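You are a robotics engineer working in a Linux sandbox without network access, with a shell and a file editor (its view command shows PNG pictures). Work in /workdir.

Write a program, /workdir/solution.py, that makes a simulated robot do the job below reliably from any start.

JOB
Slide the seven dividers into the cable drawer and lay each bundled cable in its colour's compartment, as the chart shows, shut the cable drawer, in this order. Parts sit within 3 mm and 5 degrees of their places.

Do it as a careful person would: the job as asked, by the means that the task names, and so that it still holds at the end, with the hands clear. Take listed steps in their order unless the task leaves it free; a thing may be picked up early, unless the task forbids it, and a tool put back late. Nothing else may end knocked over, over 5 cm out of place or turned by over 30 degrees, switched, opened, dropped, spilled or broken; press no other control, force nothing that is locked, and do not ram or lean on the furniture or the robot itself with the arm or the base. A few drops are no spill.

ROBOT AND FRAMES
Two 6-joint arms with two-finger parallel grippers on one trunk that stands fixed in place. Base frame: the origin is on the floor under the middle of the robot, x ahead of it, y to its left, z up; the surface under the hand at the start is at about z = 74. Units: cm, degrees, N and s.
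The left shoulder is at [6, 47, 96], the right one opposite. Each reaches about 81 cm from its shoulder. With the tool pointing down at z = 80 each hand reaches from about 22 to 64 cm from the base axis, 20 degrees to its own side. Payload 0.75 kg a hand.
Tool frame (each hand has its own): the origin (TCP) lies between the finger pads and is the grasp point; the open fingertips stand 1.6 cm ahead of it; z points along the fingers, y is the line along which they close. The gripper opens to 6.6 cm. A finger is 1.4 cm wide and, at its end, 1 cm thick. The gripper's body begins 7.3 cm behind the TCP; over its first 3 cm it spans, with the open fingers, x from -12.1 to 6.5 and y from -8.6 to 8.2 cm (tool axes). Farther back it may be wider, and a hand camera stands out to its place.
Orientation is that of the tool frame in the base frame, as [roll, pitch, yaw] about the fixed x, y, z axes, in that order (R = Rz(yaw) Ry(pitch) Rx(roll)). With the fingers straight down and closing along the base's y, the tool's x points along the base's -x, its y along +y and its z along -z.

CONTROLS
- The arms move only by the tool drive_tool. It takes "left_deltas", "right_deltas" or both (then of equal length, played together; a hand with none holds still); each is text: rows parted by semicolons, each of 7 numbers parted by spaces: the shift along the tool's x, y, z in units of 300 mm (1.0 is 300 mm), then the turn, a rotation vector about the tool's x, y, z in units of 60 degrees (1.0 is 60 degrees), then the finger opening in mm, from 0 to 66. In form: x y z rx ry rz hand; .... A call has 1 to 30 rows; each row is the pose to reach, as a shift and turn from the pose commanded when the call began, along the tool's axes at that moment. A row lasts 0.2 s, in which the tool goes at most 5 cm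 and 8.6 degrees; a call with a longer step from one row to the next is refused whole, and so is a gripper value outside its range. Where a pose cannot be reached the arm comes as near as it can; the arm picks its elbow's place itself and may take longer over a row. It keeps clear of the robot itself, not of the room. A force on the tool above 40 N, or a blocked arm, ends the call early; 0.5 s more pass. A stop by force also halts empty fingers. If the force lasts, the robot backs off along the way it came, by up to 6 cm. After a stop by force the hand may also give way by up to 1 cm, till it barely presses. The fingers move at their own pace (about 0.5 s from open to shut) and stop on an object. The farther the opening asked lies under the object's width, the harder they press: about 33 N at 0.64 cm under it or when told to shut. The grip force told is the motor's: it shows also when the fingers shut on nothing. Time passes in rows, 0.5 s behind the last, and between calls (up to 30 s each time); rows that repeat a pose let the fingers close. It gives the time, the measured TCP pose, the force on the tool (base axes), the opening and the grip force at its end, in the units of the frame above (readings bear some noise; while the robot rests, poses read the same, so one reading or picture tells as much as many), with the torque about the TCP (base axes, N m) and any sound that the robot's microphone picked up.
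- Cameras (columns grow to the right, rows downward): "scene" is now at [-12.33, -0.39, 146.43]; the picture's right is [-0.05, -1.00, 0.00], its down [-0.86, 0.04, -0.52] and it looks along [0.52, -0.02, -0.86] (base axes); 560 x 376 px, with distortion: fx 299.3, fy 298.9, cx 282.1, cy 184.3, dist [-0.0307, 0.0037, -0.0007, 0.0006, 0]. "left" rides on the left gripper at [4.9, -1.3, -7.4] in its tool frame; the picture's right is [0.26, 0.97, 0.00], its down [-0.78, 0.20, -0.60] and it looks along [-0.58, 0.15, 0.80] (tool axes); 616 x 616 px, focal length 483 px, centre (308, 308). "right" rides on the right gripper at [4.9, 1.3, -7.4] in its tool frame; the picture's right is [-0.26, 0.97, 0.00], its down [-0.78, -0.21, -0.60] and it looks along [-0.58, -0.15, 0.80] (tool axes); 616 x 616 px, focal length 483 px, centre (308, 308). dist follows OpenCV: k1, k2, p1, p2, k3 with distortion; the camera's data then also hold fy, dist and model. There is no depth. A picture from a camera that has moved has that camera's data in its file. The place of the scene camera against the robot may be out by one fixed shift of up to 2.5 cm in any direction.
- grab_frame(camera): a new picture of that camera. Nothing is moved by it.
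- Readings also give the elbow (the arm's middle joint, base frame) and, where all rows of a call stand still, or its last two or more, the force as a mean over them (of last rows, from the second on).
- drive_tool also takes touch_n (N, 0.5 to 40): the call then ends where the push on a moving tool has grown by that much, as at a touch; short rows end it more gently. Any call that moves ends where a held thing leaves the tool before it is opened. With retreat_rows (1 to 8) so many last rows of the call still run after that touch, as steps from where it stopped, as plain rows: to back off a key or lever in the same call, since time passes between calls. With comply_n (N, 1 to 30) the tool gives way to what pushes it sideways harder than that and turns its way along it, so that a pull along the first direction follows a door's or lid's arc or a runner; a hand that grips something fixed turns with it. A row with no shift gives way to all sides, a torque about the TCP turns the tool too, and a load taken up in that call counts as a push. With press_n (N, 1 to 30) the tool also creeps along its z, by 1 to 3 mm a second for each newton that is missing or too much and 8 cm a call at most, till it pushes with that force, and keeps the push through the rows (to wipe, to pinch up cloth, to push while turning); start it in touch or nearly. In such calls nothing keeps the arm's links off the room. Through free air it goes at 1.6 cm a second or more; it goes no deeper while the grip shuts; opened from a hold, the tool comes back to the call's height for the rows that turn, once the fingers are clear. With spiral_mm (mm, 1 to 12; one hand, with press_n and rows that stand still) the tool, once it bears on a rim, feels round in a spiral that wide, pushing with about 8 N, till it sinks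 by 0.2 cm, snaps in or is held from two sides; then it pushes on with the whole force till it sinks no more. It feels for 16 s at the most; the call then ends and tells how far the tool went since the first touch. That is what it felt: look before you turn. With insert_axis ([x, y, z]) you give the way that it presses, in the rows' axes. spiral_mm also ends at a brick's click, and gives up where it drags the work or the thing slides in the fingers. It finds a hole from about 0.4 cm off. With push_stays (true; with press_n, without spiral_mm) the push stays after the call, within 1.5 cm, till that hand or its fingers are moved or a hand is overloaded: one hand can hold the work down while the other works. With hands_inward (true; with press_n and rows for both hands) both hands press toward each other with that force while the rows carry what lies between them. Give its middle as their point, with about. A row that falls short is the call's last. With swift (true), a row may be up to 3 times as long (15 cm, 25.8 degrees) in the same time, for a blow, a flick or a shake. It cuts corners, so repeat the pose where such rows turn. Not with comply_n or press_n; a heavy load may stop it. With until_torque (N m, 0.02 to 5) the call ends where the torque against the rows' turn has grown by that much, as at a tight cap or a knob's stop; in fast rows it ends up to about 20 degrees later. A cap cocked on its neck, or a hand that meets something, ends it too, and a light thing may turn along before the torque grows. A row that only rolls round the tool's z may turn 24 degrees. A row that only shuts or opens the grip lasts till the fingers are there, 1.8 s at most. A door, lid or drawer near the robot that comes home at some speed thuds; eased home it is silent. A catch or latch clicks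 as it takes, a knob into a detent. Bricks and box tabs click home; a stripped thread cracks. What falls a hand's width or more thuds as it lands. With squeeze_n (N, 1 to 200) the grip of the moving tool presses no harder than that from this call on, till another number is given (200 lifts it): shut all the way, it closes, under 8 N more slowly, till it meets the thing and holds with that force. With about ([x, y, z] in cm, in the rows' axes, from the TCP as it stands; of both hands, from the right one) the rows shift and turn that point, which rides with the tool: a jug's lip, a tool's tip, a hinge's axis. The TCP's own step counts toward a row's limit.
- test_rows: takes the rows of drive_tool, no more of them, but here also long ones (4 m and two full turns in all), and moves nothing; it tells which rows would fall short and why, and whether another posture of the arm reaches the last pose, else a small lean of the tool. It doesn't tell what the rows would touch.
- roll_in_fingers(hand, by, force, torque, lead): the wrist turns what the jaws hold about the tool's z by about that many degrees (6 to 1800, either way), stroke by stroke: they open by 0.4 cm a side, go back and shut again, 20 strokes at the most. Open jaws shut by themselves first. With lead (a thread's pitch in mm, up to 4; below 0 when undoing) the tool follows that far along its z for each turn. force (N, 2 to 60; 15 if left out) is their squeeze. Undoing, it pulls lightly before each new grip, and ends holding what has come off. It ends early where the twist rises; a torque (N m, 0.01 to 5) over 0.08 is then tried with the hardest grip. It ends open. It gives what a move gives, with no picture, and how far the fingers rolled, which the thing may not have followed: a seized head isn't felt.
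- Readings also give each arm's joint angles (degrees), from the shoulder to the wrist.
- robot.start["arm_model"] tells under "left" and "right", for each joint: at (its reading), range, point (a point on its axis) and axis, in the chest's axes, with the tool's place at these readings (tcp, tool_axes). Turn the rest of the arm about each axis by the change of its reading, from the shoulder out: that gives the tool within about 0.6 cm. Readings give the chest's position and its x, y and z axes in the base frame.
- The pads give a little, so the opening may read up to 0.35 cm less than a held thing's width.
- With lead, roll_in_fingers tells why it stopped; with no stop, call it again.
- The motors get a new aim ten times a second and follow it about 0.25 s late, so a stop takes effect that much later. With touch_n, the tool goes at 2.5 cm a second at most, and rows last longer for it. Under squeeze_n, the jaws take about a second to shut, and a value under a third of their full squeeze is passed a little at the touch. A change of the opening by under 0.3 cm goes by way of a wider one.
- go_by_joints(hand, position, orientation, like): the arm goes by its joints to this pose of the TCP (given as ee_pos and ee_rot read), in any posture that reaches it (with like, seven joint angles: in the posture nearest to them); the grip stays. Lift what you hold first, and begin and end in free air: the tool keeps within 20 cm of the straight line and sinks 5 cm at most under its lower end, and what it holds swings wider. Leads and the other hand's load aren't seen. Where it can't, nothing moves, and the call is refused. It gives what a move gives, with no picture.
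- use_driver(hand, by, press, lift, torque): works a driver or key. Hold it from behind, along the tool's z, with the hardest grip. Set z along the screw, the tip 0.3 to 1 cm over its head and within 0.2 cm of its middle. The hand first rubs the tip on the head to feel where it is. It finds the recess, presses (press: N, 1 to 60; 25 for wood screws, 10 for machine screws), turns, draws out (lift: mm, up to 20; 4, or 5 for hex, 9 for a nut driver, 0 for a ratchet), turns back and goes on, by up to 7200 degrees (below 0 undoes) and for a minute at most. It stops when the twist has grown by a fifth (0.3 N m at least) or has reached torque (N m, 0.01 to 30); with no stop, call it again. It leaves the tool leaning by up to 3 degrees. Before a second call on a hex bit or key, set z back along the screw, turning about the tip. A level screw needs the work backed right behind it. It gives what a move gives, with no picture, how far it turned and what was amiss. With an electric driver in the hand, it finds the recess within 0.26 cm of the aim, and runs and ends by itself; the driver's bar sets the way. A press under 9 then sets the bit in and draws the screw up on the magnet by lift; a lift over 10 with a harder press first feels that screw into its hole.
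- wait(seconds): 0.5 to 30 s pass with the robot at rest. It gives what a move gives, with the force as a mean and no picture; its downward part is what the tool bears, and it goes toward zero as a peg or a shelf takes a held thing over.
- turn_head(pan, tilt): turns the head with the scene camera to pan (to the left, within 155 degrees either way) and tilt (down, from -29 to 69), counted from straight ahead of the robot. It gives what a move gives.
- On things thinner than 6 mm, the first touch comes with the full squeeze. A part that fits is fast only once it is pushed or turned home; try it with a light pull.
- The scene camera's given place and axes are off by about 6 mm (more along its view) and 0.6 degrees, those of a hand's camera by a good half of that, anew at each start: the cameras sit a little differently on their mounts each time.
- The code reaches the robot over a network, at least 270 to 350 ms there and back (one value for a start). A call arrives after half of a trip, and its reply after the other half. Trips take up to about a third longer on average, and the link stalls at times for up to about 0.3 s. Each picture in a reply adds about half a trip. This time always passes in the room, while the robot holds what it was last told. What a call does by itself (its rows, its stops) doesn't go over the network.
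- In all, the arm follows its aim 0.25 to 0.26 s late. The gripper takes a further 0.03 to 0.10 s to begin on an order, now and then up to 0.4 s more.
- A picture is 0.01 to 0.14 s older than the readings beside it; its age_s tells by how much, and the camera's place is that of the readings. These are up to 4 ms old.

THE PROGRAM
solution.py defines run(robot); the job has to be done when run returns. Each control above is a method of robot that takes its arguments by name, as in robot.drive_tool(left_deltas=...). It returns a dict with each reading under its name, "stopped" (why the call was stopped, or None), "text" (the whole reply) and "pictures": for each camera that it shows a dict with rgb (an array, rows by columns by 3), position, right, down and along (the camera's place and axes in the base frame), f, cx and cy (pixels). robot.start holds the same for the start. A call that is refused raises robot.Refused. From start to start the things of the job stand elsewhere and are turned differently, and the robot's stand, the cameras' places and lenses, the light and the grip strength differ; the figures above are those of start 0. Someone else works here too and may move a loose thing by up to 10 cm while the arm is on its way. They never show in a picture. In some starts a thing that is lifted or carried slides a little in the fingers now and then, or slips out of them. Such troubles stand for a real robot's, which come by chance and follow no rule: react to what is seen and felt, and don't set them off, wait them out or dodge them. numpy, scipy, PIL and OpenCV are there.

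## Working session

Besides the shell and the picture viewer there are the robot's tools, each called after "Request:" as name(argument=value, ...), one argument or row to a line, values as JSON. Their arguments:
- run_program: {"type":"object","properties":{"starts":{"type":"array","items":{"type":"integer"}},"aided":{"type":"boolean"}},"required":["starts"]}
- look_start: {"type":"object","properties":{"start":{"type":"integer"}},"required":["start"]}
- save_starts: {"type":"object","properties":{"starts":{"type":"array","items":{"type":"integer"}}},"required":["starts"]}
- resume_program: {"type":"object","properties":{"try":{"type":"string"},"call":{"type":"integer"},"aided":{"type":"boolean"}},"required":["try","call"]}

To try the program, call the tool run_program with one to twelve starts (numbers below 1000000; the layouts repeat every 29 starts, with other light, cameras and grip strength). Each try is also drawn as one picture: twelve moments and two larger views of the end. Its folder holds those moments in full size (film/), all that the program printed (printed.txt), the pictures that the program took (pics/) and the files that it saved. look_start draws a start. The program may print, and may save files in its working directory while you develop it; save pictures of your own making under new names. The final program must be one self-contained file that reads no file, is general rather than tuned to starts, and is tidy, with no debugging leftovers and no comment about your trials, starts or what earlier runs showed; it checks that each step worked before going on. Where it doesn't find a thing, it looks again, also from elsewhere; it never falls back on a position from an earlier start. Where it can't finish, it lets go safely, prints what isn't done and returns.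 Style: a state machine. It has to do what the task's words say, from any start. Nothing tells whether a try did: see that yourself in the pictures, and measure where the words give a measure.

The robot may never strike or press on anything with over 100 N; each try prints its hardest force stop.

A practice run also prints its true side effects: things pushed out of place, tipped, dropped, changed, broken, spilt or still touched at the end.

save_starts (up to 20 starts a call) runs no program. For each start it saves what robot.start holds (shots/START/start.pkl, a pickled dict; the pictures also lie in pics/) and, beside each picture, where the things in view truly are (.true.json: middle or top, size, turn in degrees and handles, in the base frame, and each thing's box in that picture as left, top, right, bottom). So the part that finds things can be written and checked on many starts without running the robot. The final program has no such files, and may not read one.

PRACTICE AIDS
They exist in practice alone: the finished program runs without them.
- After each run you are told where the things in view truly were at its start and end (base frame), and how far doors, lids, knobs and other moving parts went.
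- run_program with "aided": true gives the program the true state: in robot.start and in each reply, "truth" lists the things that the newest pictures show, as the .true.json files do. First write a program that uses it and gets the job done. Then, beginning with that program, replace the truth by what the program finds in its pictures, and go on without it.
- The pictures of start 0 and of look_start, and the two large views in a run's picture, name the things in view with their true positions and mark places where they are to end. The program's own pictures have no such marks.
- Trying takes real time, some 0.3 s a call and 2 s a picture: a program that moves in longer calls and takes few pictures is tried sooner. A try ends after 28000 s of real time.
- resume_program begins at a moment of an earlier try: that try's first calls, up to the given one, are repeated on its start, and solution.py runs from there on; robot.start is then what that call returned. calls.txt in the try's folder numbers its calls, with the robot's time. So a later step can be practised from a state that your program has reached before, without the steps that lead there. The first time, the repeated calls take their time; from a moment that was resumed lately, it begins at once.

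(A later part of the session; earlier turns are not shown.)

Request:
run_program(
  starts=[2062,934416,83093,422424,44902,620212,618411,904551,933702,242640,668349,543769],
)

```text
start 2062: the program ran to its end; ended at 1123 s after 505 calls; force stops 0; side effects: none; picture: runs/046_start2062/film.png
truly, at the start (base frame, cm): divider middle [38.1, -16.9, 76.6], turned -81.0 degrees; divider middle [38.6, -20.0, 76.6], turned -81.0 degrees; divider middle [39.1, -23.0, 76.6], turned -81.0 degrees; divider middle [39.6, -26.1, 76.6], turned -81.0 degrees; divider middle [40.0, -29.2, 76.6], turned -81.0 degrees; divider middle [40.5, -32.2, 76.6], turned -81.0 degrees; divider middle [41.0, -35.3, 76.6], turned -81.0 degrees; bundled cable middle [40.1, 3.8, 75.1], turned -91.0 degrees; bundled cable middle [43.0, -10.2, 75.1], turned -2.0 degrees; bundled cable middle [40.2, 54.4, 75.1], turned -166.0 degrees; bundled cable middle [30.7, -5.8, 75.1], turned -84.0 degrees; bundled cable middle [46.2, 17.7, 75.1], turned 0.0 degrees; bundled cable middle [38.9, 40.3, 75.1], turned -14.0 degrees; bundled cable middle [33.8, 16.6, 75.1], turned 176.0 degrees; bundled cable middle [43.3, 30.2, 75.1], turned -36.0 degrees; cable drawer middle [58.4, 8.5, 77.1], slid to 17.0 (shut 0.0, open 17.0)
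truly, at the end (base frame, cm): 
truly, parts that move: cable drawer slides from 0 (shut) to 170 (open) mm: 170 at the start, 170 to 170 on the way, 170 at the end
lift_divider: the right hand lost what it held
Done.

start 934416: the program ran to its end; ended at 1039 s after 463 calls; force stops 0; side effects: none; picture: runs/046_start934416/film.png
truly, at the start (base frame, cm): divider middle [34.9, -30.5, 76.6], turned -81.0 degrees; divider middle [35.5, -33.6, 76.6], turned -81.0 degrees; divider middle [36.0, -36.6, 76.6], turned -81.0 degrees; divider middle [36.5, -39.7, 76.6], turned -81.0 degrees; divider middle [37.0, -42.7, 76.6], turned -81.0 degrees; divider middle [37.5, -45.8, 76.6], turned -81.0 degrees; divider middle [38.0, -48.9, 76.6], turned -81.0 degrees; bundled cable middle [38.3, -1.2, 75.1], turned 35.0 degrees; bundled cable middle [31.9, -18.6, 75.1], turned -13.0 degrees; bundled cable middle [34.9, 36.0, 75.1], turned 158.0 degrees; bundled cable middle [43.2, -18.8, 75.1], turned -107.0 degrees; bundled cable middle [36.0, 11.8, 75.1], turned 29.0 degrees; bundled cable middle [34.8, 23.1, 75.1], turned 101.0 degrees; bundled cable middle [27.7, -5.4, 75.1], turned -100.0 degrees; bundled cable middle [54.3, 29.8, 75.1], turned 154.0 degrees; cable drawer middle [53.4, -6.5, 77.1], slid to 17.0 (shut 0.0, open 17.0)
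truly, at the end (base frame, cm): bundled cable middle [72.2, -27.1, 76.9], turned -179.0 degrees; cable drawer middle [70.4, -6.5, 77.1], slid to -0.0 (shut 0.0, open 17.0); slotted block middle [36.4, -39.5, 74.9], turned -82.0 degrees; gadget plug middle [44.5, 64.7, 74.4], turned -90.0 degrees
truly, parts that move: cable drawer slides from 0 (shut) to 170 (open) mm: 170 at the start, -0 to 170 on the way, -0 at the end
Done.

start 83093: the program ran to its end; ended at 1047 s after 482 calls; force stops 0; side effects: none; picture: runs/046_start83093/film.png
truly, at the start (base frame, cm): divider middle [36.4, -20.0, 76.6], turned -97.0 degrees; divider middle [36.0, -23.1, 76.6], turned -97.0 degrees; divider middle [35.6, -26.1, 76.6], turned -97.0 degrees; divider middle [35.2, -29.2, 76.6], turned -97.0 degrees; divider middle [34.9, -32.3, 76.6], turned -97.0 degrees; divider middle [34.5, -35.4, 76.6], turned -97.0 degrees; divider middle [34.1, -38.4, 76.6], turned -97.0 degrees; bundled cable middle [29.9, 13.0, 75.1], turned -131.0 degrees; bundled cable middle [32.0, -10.3, 75.1], turned 28.0 degrees; bundled cable middle [31.0, 49.3, 75.1], turned -6.0 degrees; bundled cable middle [34.0, 2.4, 75.1], turned -1.0 degrees; bundled cable middle [41.9, 15.5, 75.1], turned 137.0 degrees; bundled cable middle [32.6, 31.3, 75.1], turned -5.0 degrees; bundled cable middle [49.8, 38.3, 75.1], turned -113.0 degrees; bundled cable middle [39.4, 25.0, 75.1], turned -2.0 degrees; cable drawer middle [53.4, 3.5, 77.1], slid to 17.0 (shut 0.0, open 17.0)
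truly, at the end (base frame, cm): divider middle [72.1, 21.5, 77.8], turned 90.0 degrees; bundled cable middle [71.4, 24.3, 76.9], turned 0.0 degrees; bundled cable middle [72.2, 18.7, 76.9], turned 4.0 degrees; bundled cable middle [71.9, -17.3, 76.9], turned 1.0 degrees; cable drawer middle [70.4, 3.5, 77.1], slid to -0.0 (shut 0.0, open 17.0); slotted block middle [35.1, -29.5, 74.9], turned -97.0 degrees
truly, parts that move: cable drawer slides from 0 (shut) to 170 (open) mm: 170 at the start, -0 to 170 on the way, -0 at the end
Done.

start 422424: the program ran to its end; ended at 1036 s after 456 calls; force stops 0; side effects: none; picture: runs/046_start422424/film.png
truly, at the start (base frame, cm): divider middle [32.4, -19.3, 76.6], turned -65.0 degrees; divider middle [33.7, -22.1, 76.6], turned -65.0 degrees; divider middle [35.0, -24.9, 76.6], turned -65.0 degrees; divider middle [36.4, -27.7, 76.6], turned -65.0 degrees; divider middle [37.7, -30.5, 76.6], turned -65.0 degrees; divider middle [39.0, -33.3, 76.6], turned -65.0 degrees; divider middle [40.4, -36.1, 76.6], turned -65.0 degrees; bundled cable middle [37.5, 5.5, 75.1], turned -11.0 degrees; bundled cable middle [36.1, -10.1, 75.1], turned -13.0 degrees; bundled cable middle [41.8, 45.7, 75.1], turned 160.0 degrees; bundled cable middle [32.2, -2.8, 75.1], turned 173.0 degrees; bundled cable middle [40.9, 15.9, 75.1], turned 177.0 degrees; bundled cable middle [33.4, 37.5, 75.1], turned -11.0 degrees; bundled cable middle [28.4, 13.8, 75.1], turned 97.0 degrees; bundled cable middle [31.8, 25.5, 75.1], turned 38.0 degrees; cable drawer middle [53.4, 3.5, 77.1], slid to 17.0 (shut 0.0, open 17.0)
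truly, at the end (base frame, cm): bundled cable middle [71.7, -17.5, 76.9], turned -2.0 degrees; cable drawer middle [70.4, 3.5, 77.1], slid to -0.0 (shut 0.0, open 17.0); slotted block middle [36.3, -27.2, 74.9], turned -67.0 degrees
truly, parts that move: cable drawer slides from 0 (shut) to 170 (open) mm: 170 at the start, -0 to 170 on the way, -0 at the end
Done.

start 44902: the program ran to its end; ended at 1056 s after 469 calls; force stops 0; side effects: none; picture: runs/046_start44902/film.png
truly, at the start (base frame, cm): divider middle [32.4, -19.3, 76.6], turned -65.0 degrees; divider middle [33.7, -22.1, 76.6], turned -65.0 degrees; divider middle [35.0, -24.9, 76.6], turned -65.0 degrees; divider middle [36.4, -27.7, 76.6], turned -65.0 degrees; divider middle [37.7, -30.5, 76.6], turned -65.0 degrees; divider middle [39.0, -33.3, 76.6], turned -65.0 degrees; divider middle [40.4, -36.1, 76.6], turned -65.0 degrees; bundled cable middle [37.5, 5.5, 75.1], turned -11.0 degrees; bundled cable middle [36.1, -10.1, 75.1], turned -13.0 degrees; bundled cable middle [41.8, 45.7, 75.1], turned 160.0 degrees; bundled cable middle [32.2, -2.8, 75.1], turned 173.0 degrees; bundled cable middle [40.9, 15.9, 75.1], turned 177.0 degrees; bundled cable middle [33.4, 37.5, 75.1], turned -11.0 degrees; bundled cable middle [28.4, 13.8, 75.1], turned 97.0 degrees; bundled cable middle [31.8, 25.5, 75.1], turned 38.0 degrees; cable drawer middle [53.4, 3.5, 77.1], slid to 17.0 (shut 0.0, open 17.0)
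truly, at the end (base frame, cm): bundled cable middle [71.9, -17.7, 76.9], turned -3.0 degrees; cable drawer middle [70.4, 3.5, 77.1], slid to -0.0 (shut 0.0, open 17.0); slotted block middle [36.3, -27.5, 74.9], turned -65.0 degrees
truly, parts that move: cable drawer slides from 0 (shut) to 170 (open) mm: 170 at the start, -0 to 170 on the way, -0 at the end
Done.

start 620212: the program ran to its end; ended at 1456 s after 813 calls; force stops 0; side effects: none; picture: runs/046_start620212/film.png
truly, at the start (base frame, cm): divider middle [34.4, -27.3, 76.6], turned -82.0 degrees; divider middle [34.9, -30.4, 76.6], turned -82.0 degrees; divider middle [35.3, -33.5, 76.6], turned -82.0 degrees; divider middle [35.7, -36.5, 76.6], turned -82.0 degrees; divider middle [36.2, -39.6, 76.6], turned -82.0 degrees; divider middle [36.6, -42.7, 76.6], turned -82.0 degrees; divider middle [37.0, -45.7, 76.6], turned -82.0 degrees; bundled cable middle [37.2, -5.2, 75.1], turned -170.0 degrees; bundled cable middle [32.9, -20.9, 75.1], turned -4.0 degrees; bundled cable middle [37.5, 17.9, 75.1], turned -119.0 degrees; bundled cable middle [38.4, -12.0, 75.1], turned 178.0 degrees; bundled cable middle [28.9, 10.7, 75.1], turned -80.0 degrees; bundled cable middle [31.0, 45.7, 75.1], turned 107.0 degrees; bundled cable middle [34.3, 30.7, 75.1], turned -123.0 degrees; bundled cable middle [38.8, 3.9, 75.1], turned 29.0 degrees; cable drawer middle [53.4, -6.5, 77.1], slid to 17.0 (shut 0.0, open 17.0)
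truly, at the end (base frame, cm): 
truly, parts that move: cable drawer slides from 0 (shut) to 170 (open) mm: 170 at the start, 170 to 170 on the way, 170 at the end
fit_divider: the divider does not enter its groove
find_cable: the yellow cable is nowhere to be seen
take_cable: the pink cable is not where it was
find_cable: the yellow cable is nowhere to be seen
find_cable: the yellow cable is nowhere to be seen
take_cable: the pink cable is not where it was
find_cable: the yellow cable is nowhere to be seen
find_cable: the yellow cable is nowhere to be seen
find_cable: the yellow cable is nowhere to be seen
find_cable: the yellow cable is nowhere to be seen
find_cable: the yellow cable is nowhere to be seen
find_cable: the yellow cable is nowhere to be seen
find_cable: the yellow cable is nowhere to be seen
find_cable: the yellow cable is nowhere to be seen
find_cable: the yellow cable is nowhere to be seen
find_cable: the yellow cable is nowhere to be seen
find_cable: the yellow cable is nowhere to be seen
find_cable: the yellow cable is nowhere to be seen
Not done: the yellow cable, shutting the drawer

start 618411: the program ran to its end; ended at 1093 s after 492 calls; force stops 0; side effects: none; picture: runs/046_start618411/film.png
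truly, at the start (base frame, cm): divider middle [33.3, -8.2, 76.6], turned -64.0 degrees; divider middle [34.7, -10.9, 76.6], turned -64.0 degrees; divider middle [36.1, -13.7, 76.6], turned -64.0 degrees; divider middle [37.4, -16.5, 76.6], turned -64.0 degrees; divider middle [38.8, -19.3, 76.6], turned -64.0 degrees; divider middle [40.2, -22.1, 76.6], turned -64.0 degrees; divider middle [41.6, -24.8, 76.6], turned -64.0 degrees; bundled cable middle [32.7, 15.2, 75.1], turned -170.0 degrees; bundled cable middle [39.5, 1.6, 75.1], turned 8.0 degrees; bundled cable middle [47.5, 57.4, 75.1], turned 19.0 degrees; bundled cable middle [36.9, 7.7, 75.1], turned 170.0 degrees; bundled cable middle [30.7, 27.2, 75.1], turned 180.0 degrees; bundled cable middle [45.0, 45.4, 75.1], turned 3.0 degrees; bundled cable middle [33.6, 20.5, 75.1], turned 180.0 degrees; bundled cable middle [39.7, 35.8, 75.1], turned 4.0 degrees; cable drawer middle [53.4, 13.5, 77.1], slid to 17.0 (shut 0.0, open 17.0)
truly, at the end (base frame, cm): 
truly, parts that move: cable drawer slides from 0 (shut) to 170 (open) mm: 170 at the start, 5 to 170 on the way, 5 at the end
lift_divider: the right hand lost what it held
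Done.

start 904551: the program ran to its end; ended at 804 s after 286 calls; force stops 7, the hardest at 48 N; side effects: none; picture: runs/046_start904551/film.png
truly, at the start (base frame, cm): divider middle [42.0, -35.0, 76.6], turned -68.0 degrees; divider middle [43.1, -37.9, 76.6], turned -68.0 degrees; divider middle [44.2, -40.8, 76.6], turned -68.0 degrees; divider middle [45.4, -43.7, 76.6], turned -68.0 degrees; divider middle [46.5, -46.5, 76.6], turned -68.0 degrees; divider middle [47.7, -49.4, 76.6], turned -68.0 degrees; divider middle [48.8, -52.3, 76.6], turned -68.0 degrees; bundled cable middle [39.7, -9.3, 75.1], turned 171.0 degrees; bundled cable middle [45.8, -26.3, 75.1], turned 7.0 degrees; bundled cable middle [31.4, 33.3, 75.1], turned 66.0 degrees; bundled cable middle [41.4, -18.9, 75.1], turned 6.0 degrees; bundled cable middle [45.3, 7.7, 75.1], turned 4.0 degrees; bundled cable middle [36.8, 15.1, 75.1], turned 18.0 degrees; bundled cable middle [35.0, -0.4, 75.1], turned -26.0 degrees; bundled cable middle [41.3, 29.7, 75.1], turned -135.0 degrees; cable drawer middle [58.4, -11.5, 77.1], slid to 17.0 (shut 0.0, open 17.0)
truly, at the end (base frame, cm): divider middle [61.7, -39.7, 79.0], turned 58.0 degrees; divider middle [62.2, -38.1, 78.7], turned 96.0 degrees; divider middle [63.5, -35.2, 81.1], turned 44.0 degrees; divider middle [64.1, -33.1, 80.9], turned 36.0 degrees; divider middle [59.7, -23.2, 80.7], turned 71.0 degrees; divider middle [59.5, -19.7, 80.7], turned 71.0 degrees; divider middle [44.6, -55.5, 74.2], turned 22.0 degrees; bundled cable middle [39.7, -9.3, 75.1], turned 171.0 degrees; bundled cable middle [45.8, -26.3, 75.1], turned 7.0 degrees; bundled cable middle [31.4, 33.3, 75.1], turned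 66.0 degrees; bundled cable middle [41.4, -18.9, 75.1], turned 6.0 degrees; bundled cable middle [45.3, 7.7, 75.1], turned 4.0 degrees; bundled cable middle [36.8, 15.1, 75.1], turned 18.0 degrees; bundled cable middle [35.0, -0.4, 75.1], turned -26.0 degrees; bundled cable middle [41.3, 29.7, 75.1], turned -135.0 degrees; cable drawer middle [58.4, -11.5, 77.1], slid to 17.0 (shut 0.0, open 17.0)
truly, parts that move: cable drawer slides from 0 (shut) to 170 (open) mm: 170 at the start, 169.9 to 170 on the way, 170 at the end
take_divider: the rack is not where it was
take_divider: no divider is where it was expected
take_divider: no divider is where it was expected
take_divider: no divider is where it was expected
take_divider: no divider is where it was expected
take_divider: no divider is where it was expected
take_divider: no divider is where it was expected
take_divider: no divider is where it was expected
hand_over: the right hand lost what it held
hand_over: the right hand lost what it held
hand_over: the right hand lost what it held
take_stray: the fingers missed the divider
survey: the left arm was held up on its way
survey: the left arm was held up on its way
take_stray: the left arm was held up on its way
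take_stray: the left arm was held up on its way
take_stray: the left arm was held up on its way
take_stray: the left arm was held up on its way
Not done: the divider of groove 1, the divider of groove 2, the divider of groove 3, the divider of groove 4, the divider of groove 5, the divider of groove 6, the divider of groove 7, the white cable, the grey cable, the black cable, the blue cable, the green cable, the yellow cable, the pink cable, the red cable, shutting the drawer

start 933702: the program ran to its end; ended at 928 s after 439 calls; force stops 0; side effects: none; picture: runs/046_start933702/film.png
truly, at the start (base frame, cm): divider middle [34.4, -27.3, 76.6], turned -82.0 degrees; divider middle [34.8, -30.4, 76.6], turned -82.0 degrees; divider middle [35.3, -33.5, 76.6], turned -82.0 degrees; divider middle [35.7, -36.6, 76.6], turned -82.0 degrees; divider middle [36.2, -39.6, 76.6], turned -82.0 degrees; divider middle [36.6, -42.7, 76.6], turned -82.0 degrees; divider middle [37.0, -45.8, 76.6], turned -82.0 degrees; bundled cable middle [37.2, -5.2, 75.1], turned -170.0 degrees; bundled cable middle [32.9, -20.9, 75.1], turned -4.0 degrees; bundled cable middle [37.5, 17.8, 75.1], turned -119.0 degrees; bundled cable middle [38.4, -12.1, 75.1], turned 178.0 degrees; bundled cable middle [28.9, 10.7, 75.1], turned -80.0 degrees; bundled cable middle [31.1, 45.7, 75.1], turned 107.0 degrees; bundled cable middle [34.3, 30.7, 75.1], turned -123.0 degrees; bundled cable middle [38.8, 3.9, 75.1], turned 29.0 degrees; cable drawer middle [53.4, -6.5, 77.1], slid to 17.0 (shut 0.0, open 17.0)
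truly, at the end (base frame, cm): bundled cable middle [71.7, -21.6, 76.9], turned -177.0 degrees; cable drawer middle [70.4, -6.5, 77.1], slid to -0.0 (shut 0.0, open 17.0); slotted block middle [35.7, -36.4, 74.9], turned -83.0 degrees; gadget plug middle [44.5, 64.7, 74.4], turned -90.0 degrees
truly, parts that move: cable drawer slides from 0 (shut) to 170 (open) mm: 170 at the start, -0 to 170 on the way, -0 at the end
Done.

start 242640: the program ran to its end; ended at 1248 s after 529 calls; force stops 0; side effects: none; picture: runs/046_start242640/film.png
truly, at the start (base frame, cm): divider middle [34.1, -19.8, 76.6], turned -83.0 degrees; divider middle [34.5, -22.9, 76.6], turned -83.0 degrees; divider middle [34.9, -26.0, 76.6], turned -83.0 degrees; divider middle [35.3, -29.0, 76.6], turned -83.0 degrees; divider middle [35.7, -32.1, 76.6], turned -83.0 degrees; divider middle [36.1, -35.2, 76.6], turned -83.0 degrees; divider middle [36.5, -38.3, 76.6], turned -83.0 degrees; bundled cable middle [40.6, 6.6, 75.1], turned 157.0 degrees; bundled cable middle [29.8, -9.1, 75.1], turned 79.0 degrees; bundled cable middle [37.8, 50.8, 75.1], turned -22.0 degrees; bundled cable middle [38.9, -7.4, 75.1], turned -45.0 degrees; bundled cable middle [40.8, 16.8, 75.1], turned 85.0 degrees; bundled cable middle [36.3, 35.3, 75.1], turned -30.0 degrees; bundled cable middle [30.2, 15.6, 75.1], turned -64.0 degrees; bundled cable middle [33.5, 27.5, 75.1], turned 170.0 degrees; cable drawer middle [53.4, 3.5, 77.1], slid to 17.0 (shut 0.0, open 17.0)
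truly, at the end (base frame, cm): bundled cable middle [71.7, -17.0, 76.9], turned 2.0 degrees; cable drawer middle [70.4, 3.5, 77.1], slid to -0.0 (shut 0.0, open 17.0); slotted block middle [35.3, -28.8, 74.9], turned -83.0 degrees
truly, parts that move: cable drawer slides from 0 (shut) to 170 (open) mm: 170 at the start, -0 to 170 on the way, -0 at the end
Done.

start 668349: the program ran to its end; ended at 992 s after 464 calls; force stops 0; side effects: none; picture: runs/046_start668349/film.png
truly, at the start (base frame, cm): divider middle [33.3, -8.2, 76.6], turned -64.0 degrees; divider middle [34.7, -10.9, 76.6], turned -64.0 degrees; divider middle [36.1, -13.7, 76.6], turned -64.0 degrees; divider middle [37.4, -16.5, 76.6], turned -64.0 degrees; divider middle [38.8, -19.3, 76.6], turned -64.0 degrees; divider middle [40.2, -22.1, 76.6], turned -64.0 degrees; divider middle [41.6, -24.8, 76.6], turned -64.0 degrees; bundled cable middle [32.7, 15.2, 75.1], turned -170.0 degrees; bundled cable middle [39.5, 1.6, 75.1], turned 8.0 degrees; bundled cable middle [47.5, 57.4, 75.1], turned 19.0 degrees; bundled cable middle [36.9, 7.7, 75.1], turned 170.0 degrees; bundled cable middle [30.7, 27.2, 75.1], turned 180.0 degrees; bundled cable middle [45.0, 45.4, 75.1], turned 3.0 degrees; bundled cable middle [33.6, 20.5, 75.1], turned 180.0 degrees; bundled cable middle [39.7, 35.8, 75.1], turned 4.0 degrees; cable drawer middle [53.4, 13.5, 77.1], slid to 17.0 (shut 0.0, open 17.0)
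truly, at the end (base frame, cm): 
truly, parts that move: cable drawer slides from 0 (shut) to 170 (open) mm: 170 at the start, 22.3 to 170 on the way, 22.3 at the end
Done.

start 543769: the program ran to its end; ended at 1021 s after 477 calls; force stops 0; side effects: none; picture: runs/046_start543769/film.png
truly, at the start (base frame, cm): divider middle [38.6, -17.8, 76.6], turned -102.0 degrees; divider middle [38.0, -20.8, 76.6], turned -102.0 degrees; divider middle [37.4, -23.8, 76.6], turned -102.0 degrees; divider middle [36.7, -26.9, 76.6], turned -102.0 degrees; divider middle [36.1, -29.9, 76.6], turned -102.0 degrees; divider middle [35.5, -32.9, 76.6], turned -102.0 degrees; divider middle [34.9, -36.0, 76.6], turned -102.0 degrees; bundled cable middle [32.5, 6.0, 75.1], turned 22.0 degrees; bundled cable middle [40.9, -11.2, 75.1], turned -168.0 degrees; bundled cable middle [33.7, 46.4, 75.1], turned 180.0 degrees; bundled cable middle [40.0, -1.3, 75.1], turned 169.0 degrees; bundled cable middle [30.4, 22.3, 75.1], turned -166.0 degrees; bundled cable middle [40.0, 36.5, 75.1], turned -133.0 degrees; bundled cable middle [30.2, 13.6, 75.1], turned 165.0 degrees; bundled cable middle [29.1, 32.1, 75.1], turned -128.0 degrees; cable drawer middle [53.4, 3.5, 77.1], slid to 17.0 (shut 0.0, open 17.0)
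truly, at the end (base frame, cm): bundled cable middle [72.0, -17.3, 76.9], turned -176.0 degrees; cable drawer middle [70.4, 3.5, 77.1], slid to -0.0 (shut 0.0, open 17.0); slotted block middle [36.5, -27.3, 74.9], turned -101.0 degrees
truly, parts that move: cable drawer slides from 0 (shut) to 170 (open) mm: 170 at the start, -0 to 170 on the way, -0 at the end
take_cable: the left arm was stopped
Done.
```

View /workdir/runs/046_start904551/film.png

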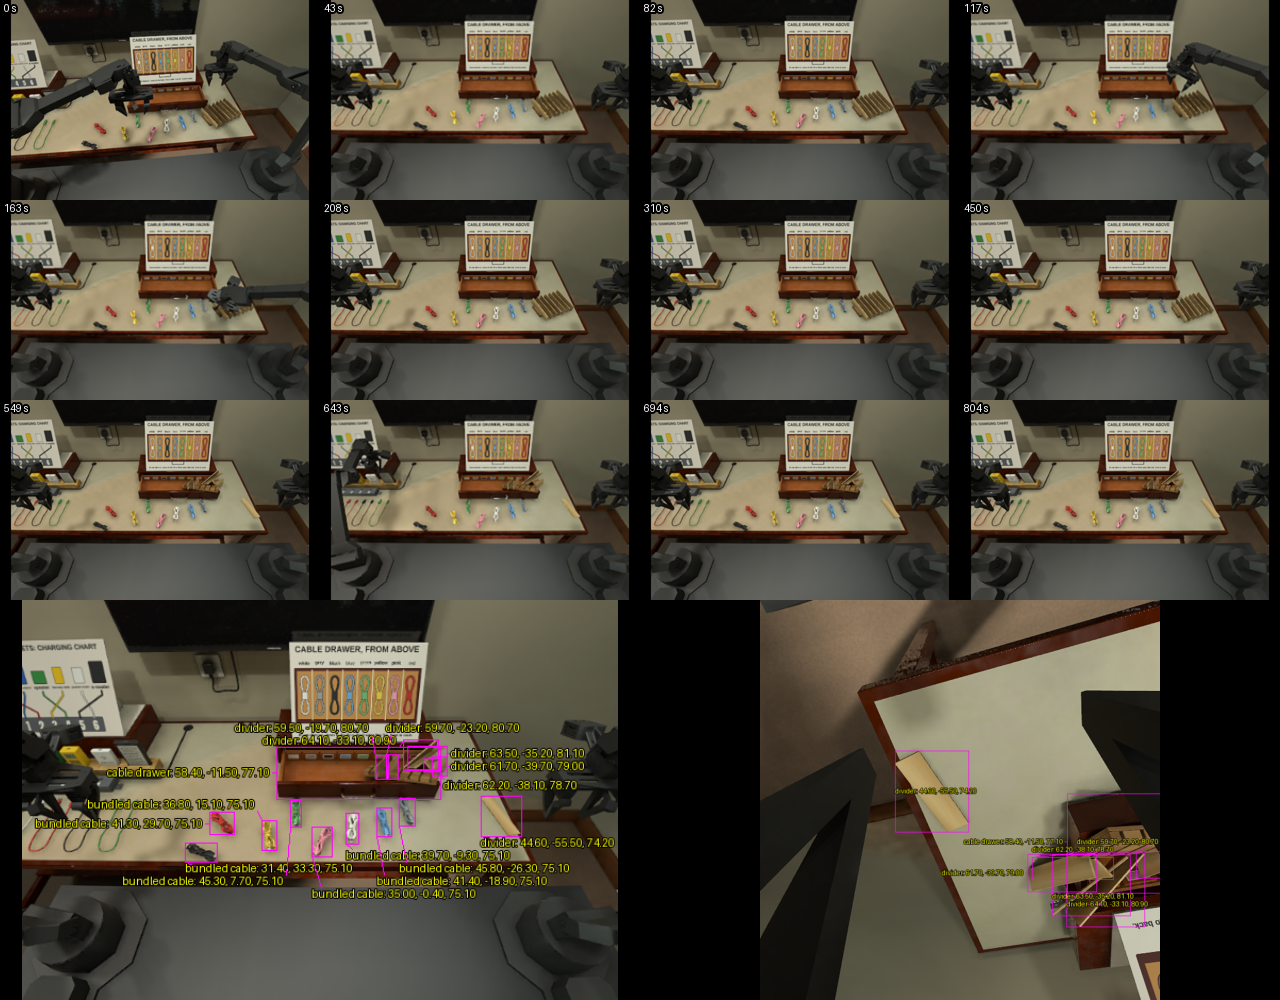

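```bash
cd /workdir && head -75 runs/046_start904551/log.txt | grep -v "  cable " | cut -c1-170 | sed 's/  */ /g'; echo; grep -E "cable (yellow|pink)" runs/046_start620212/log.txt | head -12
```

```text
survey 0 0
 drawer 0.52730227 [ 59.25 -11.05 74.77] 1456 0.9032258064516129
 depth 0.09999999999999892 0.8381551362683438
 chart 201 86 [0.14 0.09 0.2 0.23 0.26 0.06 0.17 0.28]
 rack [ 44.27 -42.8 ] 9.0 0.7031438
 neutrals [[-0.3 0.19 -1.06]
 [ 0.24 0.18 0.16]] [0.93 0.9 0.84]
calibrate 4 8.9
 calibrated 6 [0.35 0.22 0.05 0.1 0.11 0.11] [-0.28 -0.24 0.04 -1.48 -1.16 -1.57] [-0.8 1.01 0.01]
 calibrated 6 [0.35 0.22 0.04 0.1 0.11 0.11] [-0.28 -0.24 0.04 -1.48 -1.16 -1.57] [-0.8 1.01 0. ]
calibrate 16 35.2
 calibrated 6 [0.04 0.05 0.06 0.06 0.04 0.03] [-0.14 -0.22 0.08 0.43 -1.7 0.4 ] [-1.51 0.55 -0.13]
 calibrated 6 [0.04 0.05 0.06 0.06 0.05 0.03] [-0.14 -0.22 0.08 0.43 -1.7 0.4 ] [-1.51 0.56 -0.13]
choose 29 67.2
take_divider 29 67.2
 first 0 [ 0.05 0.4 -0.11 -0.27 -0.18 -1.3 ] 120 0.33
 rack 0 [ 0.06 -0.4 11. ] 0.61
SETBACK take_divider the rack is not where it was 31
recover 31 72.7
survey 33 76.6
 depth 0.09999999999999892 0.8401118099231307
 rack [ 44.27 -42.8 ] 9.0 0.70233417
 neutrals [[-0.3 0.19 -1.08]
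 [ 0.24 0.18 0.16]] [0.93 0.91 0.84]
choose 36 82.0
take_divider 36 82.0
 first 0 [ 0.97 0.59 -0.2 0.82 0.12 0.18] 139 0.37
 rack 0 [ 0.06 -0.4 11. ] 0.71
 take 41 [ 0.01 -0.46 0.14 1.83 0.26 1.68] 113 0.26 true None
SETBACK take_divider no divider is where it was expected 41
recover 41 97.2
survey 44 103.1
 depth 0.09999999999999892 0.8431865828092243
 rack [ 44.31 -42.6 ] 9.0 0.63870245
 neutrals [[-0.3 0.19 -1.08]
 [ 0.24 0.18 0.16]] [0.94 0.9 0.85]
choose 47 109.5
find_stray 47 109.5
 guess [ 41.05 -34.56 76.58] [179.79 -0.87 21.84] 0.9 17.6 5336
 STRAY 53 [ 41.05 -34.56 76.58] [179.79 -0.87 21.84] true None
take_stray 53 126.4
choose 53 126.4
take_divider 53 126.4
 first 1 [-1.53 0.23 0.23 -0.03 -0.35 6.92] 197 0.52
 rack 1 [ 0.06 -0.4 11. ] 0.64

  cable yellow [59.5 67.2] 72 0.03
  cable pink [34.3 27. ] 48 0.04
  cable yellow [59.5 67.5] 78 0.03
  cable pink [34.  26.7] 48 0.03
  cable yellow [59.5 67.5] 78 0.05
  cable pink [34.  26.7] 48 0.05
  cable yellow [59.2 67.8] 78 0.05
  cable pink [35.2 27.6] 48 0.09
  cable yellow [59.2 67.5] 78 0.02
  cable pink [34. 27.] 54 0.14
  cable yellow [59.8 67.5] 72 0.05
  cable pink [34.6 27. ] 54 0.16
```

```bash
cd /workdir && wc -l src/*.py && cat src/f_zz_scene.py
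```

```text
    76 src/a_head.py
    46 src/b_kin.py
    85 src/c_shapes.py
    70 src/c_z_room.py
   155 src/d_vision.py
    82 src/e_drawer.py
    63 src/f_divider.py
   179 src/f_z_colour.py
    94 src/f_zz_scene.py
   116 src/f_zzz_stray.py
   341 src/g_arm.py
   268 src/h_dividers.py
   134 src/i_cables.py
   694 src/j_job.py
  2403 total
# ------------------------------------------------------------------ the view from the head

RACK_PITCH, RACK_Z = 3.1, 76.6
RACK_KINDS = ('wood', 'lining')
RACK_BLOCK = box(-3.6, 3.6, -11.1, 11.1, TABLE_Z - RACK_Z, 75.8 - RACK_Z)


def locate_drawer(picture):
    """The open drawer's pose and the camera's pose that agrees with the drawer's known height; or None."""
    plan = Plan(picture, pose([55, 0, FLOOR_Z + WALL_TOP]), 25, 65, 0.4)
    rough, score = plan.match(['lining'], flat(13.5, 48), [0])
    if score < 0.2:
        return None
    edges = [([x, -PANEL_Y, z], [x, PANEL_Y, z]) for x, z in ((PANEL_X, PANEL_FOOT), (-HALF_INSIDE, PANEL_TOP))]
    edges += [([x, -SIDE_IN, z], [x, SIDE_IN, z]) for x, z in ((BACK_OUT, WALL_TOP), (BLOCK_X, 0))]
    for s in (-1, 1):
        edges.append(([-HALF_INSIDE, s * SIDE_OUT, WALL_TOP], [BLOCK_X, s * SIDE_OUT, WALL_TOP]))
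        edges.append(([PANEL_X, s * PANEL_Y, PANEL_FOOT], [PANEL_X, s * PANEL_Y, PANEL_TOP]))
    edges = np.concatenate([edges, LABEL_RIMS])
    guess = inverse(picture.camera) @ shifted(rough, [0.5, 0, -WALL_TOP])
    poses = guess @ pose_grid(span(3, 0.3), span(1.5, 0.3), [0], [0], [0], span(3, 1))
    seed = poses[outline_scores(picture, poses, edges, reach=1.2).argmax()]
    fit = Fit(picture, seed, edges, [], [3, 3, 2, 0.4, 0.05, 1], (3, 2, 1.5, 1.5), guess, spacing=0.2)
    drawer = level(picture.camera @ fit.T, FLOOR_Z)
    log('  drawer', score, (picture.camera @ fit.T)[:3, 3], fit.count, fit.share)  #dbg
    return (drawer, drawer @ inverse(fit.T)) if fit.share > 0.5 else None


def depth_of(picture, open_drawer):
    """How far the drawer is pushed in, from where the pale table ends under its dark front."""
    plan = Plan(picture, open_drawer @ pose([PANEL_X + TRAVEL / 2, 0, PANEL_FOOT]), TRAVEL / 2 + 3, SIDE_IN, 0.1)
    dark = plan.mask('case', 'lining').mean(0)
    rise = np.convolve(dark, np.repeat([1, -1], 15) / 15, 'valid')
    depth = plan.cells[0, 15 + rise.argmax(), 0] + TRAVEL / 2 - 0.2
    log('  depth', depth, rise.max())  #dbg
    return depth if rise.max() > 0.3 else None


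def contrasts(colours):
    """How these colours differ from their mean, whatever the exposure."""
    differences = colours - colours.mean(0)
    return differences / (differences.std() + 1e-3)


def read_chart(picture, drawer):
    """The compartments' colours from left to right, as the chart on the cabinet draws them; or None."""
    plan = Plan(picture, drawer @ pose([CABINET_X + 8, 0, 21], turn('y', -70) @ turn('z', -90)), 26, 14, 0.2)
    paper = np.percentile(plan.rgb.reshape(-1, 3), 85, axis=0)
    drawn = (plan.rgb[..., 0] / paper[0] > 1.12 * plan.rgb[..., 1] / paper[1]) & plan.known
    boxes = cv2.connectedComponentsWithStats(drawn.astype(np.uint8))[2][1:]
    if not len(boxes):
        return None
    left, top, width, height, _ = boxes[boxes[:, -1].argmax()]
    bands = [[(left + width * (0.5 + 0.1185 * (k - 3.5)), top + height / 2 + rise) for rise in (-2, 0, 2)] for k in range(8)]
    misfits = np.linalg.norm(contrasts(sample(plan.rgb, bands).mean(1) / paper)[:, None] - contrasts(LABEL_COLOURS), axis=2)
    cells, colours = linear_sum_assignment(misfits)
    log('  chart', width, height, misfits[cells, colours])  #dbg
    return tuple(COLOURS[k] for k in colours) if misfits[cells, colours].mean() < 0.7 else None


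def in_slot(slot):
    """A divider's pose in the rack's frame."""
    return pose([0, (3 - slot) * RACK_PITCH, 0])


def rack_solids(slots):
    return [RACK_BLOCK] + [DIVIDER_BOX + in_slot(slot)[:3, 3] for slot in slots]


def fit_rack(picture, guess, slots, swing, hiding):
    """The rack's pose, with dividers in these slots, from its outline near the guess; and how well it fits."""
    for reach, step, angles in ((26, 0.4, span(swing, 4)), (19, 0.2, span(3, 1))):
        guess, score = Plan(picture, guess, reach, reach, step, hiding).match(RACK_KINDS, rack_solids(slots), angles)
    return guess, score


def locate_rack(picture, slots, hiding):
    """The pose of the rack, which has dividers in these slots; or None."""
    plan = Plan(picture, pose([45, 0, RACK_Z]), 25, 70, 0.6, hiding)
    plan.keep_to_table()
    rough = plan.match(RACK_KINDS, rack_solids(slots), span(60, 10))[0]
    rack, score = fit_rack(picture, rough, slots, 16, hiding)
    log('  rack', rack[:2, 3], heading(rack[:3, 0]), score)  #dbg
    return rack if score > 0.4 else None


def first_in_rack(picture, rack, slots):
    """The pose of the rack's first divider, by its edges, in a picture from its open side; or None."""
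    searches = (pose_grid(span(reach, 0.25), span(reach, 0.1), [0], [0], [0], span(swing, 1.5)) for reach, swing in ((0.5, 3), (1.5, 6)))
    divider, fit = max((fit_divider(picture, rack @ in_slot(slots[0]), search, [1, 1, 0.08, 1, 0.2, 4], hiding=[(rack, [RACK_BLOCK])])
                        for search in searches), key=lambda found: found[1].share)
    log('  first', slots[0], to_vector(inverse(rack @ in_slot(slots[0])) @ divider), fit.count, round(fit.share, 2))  #dbg
    return level(divider, RACK_Z) if fit.count > 100 and fit.share > 0.5 else None
```

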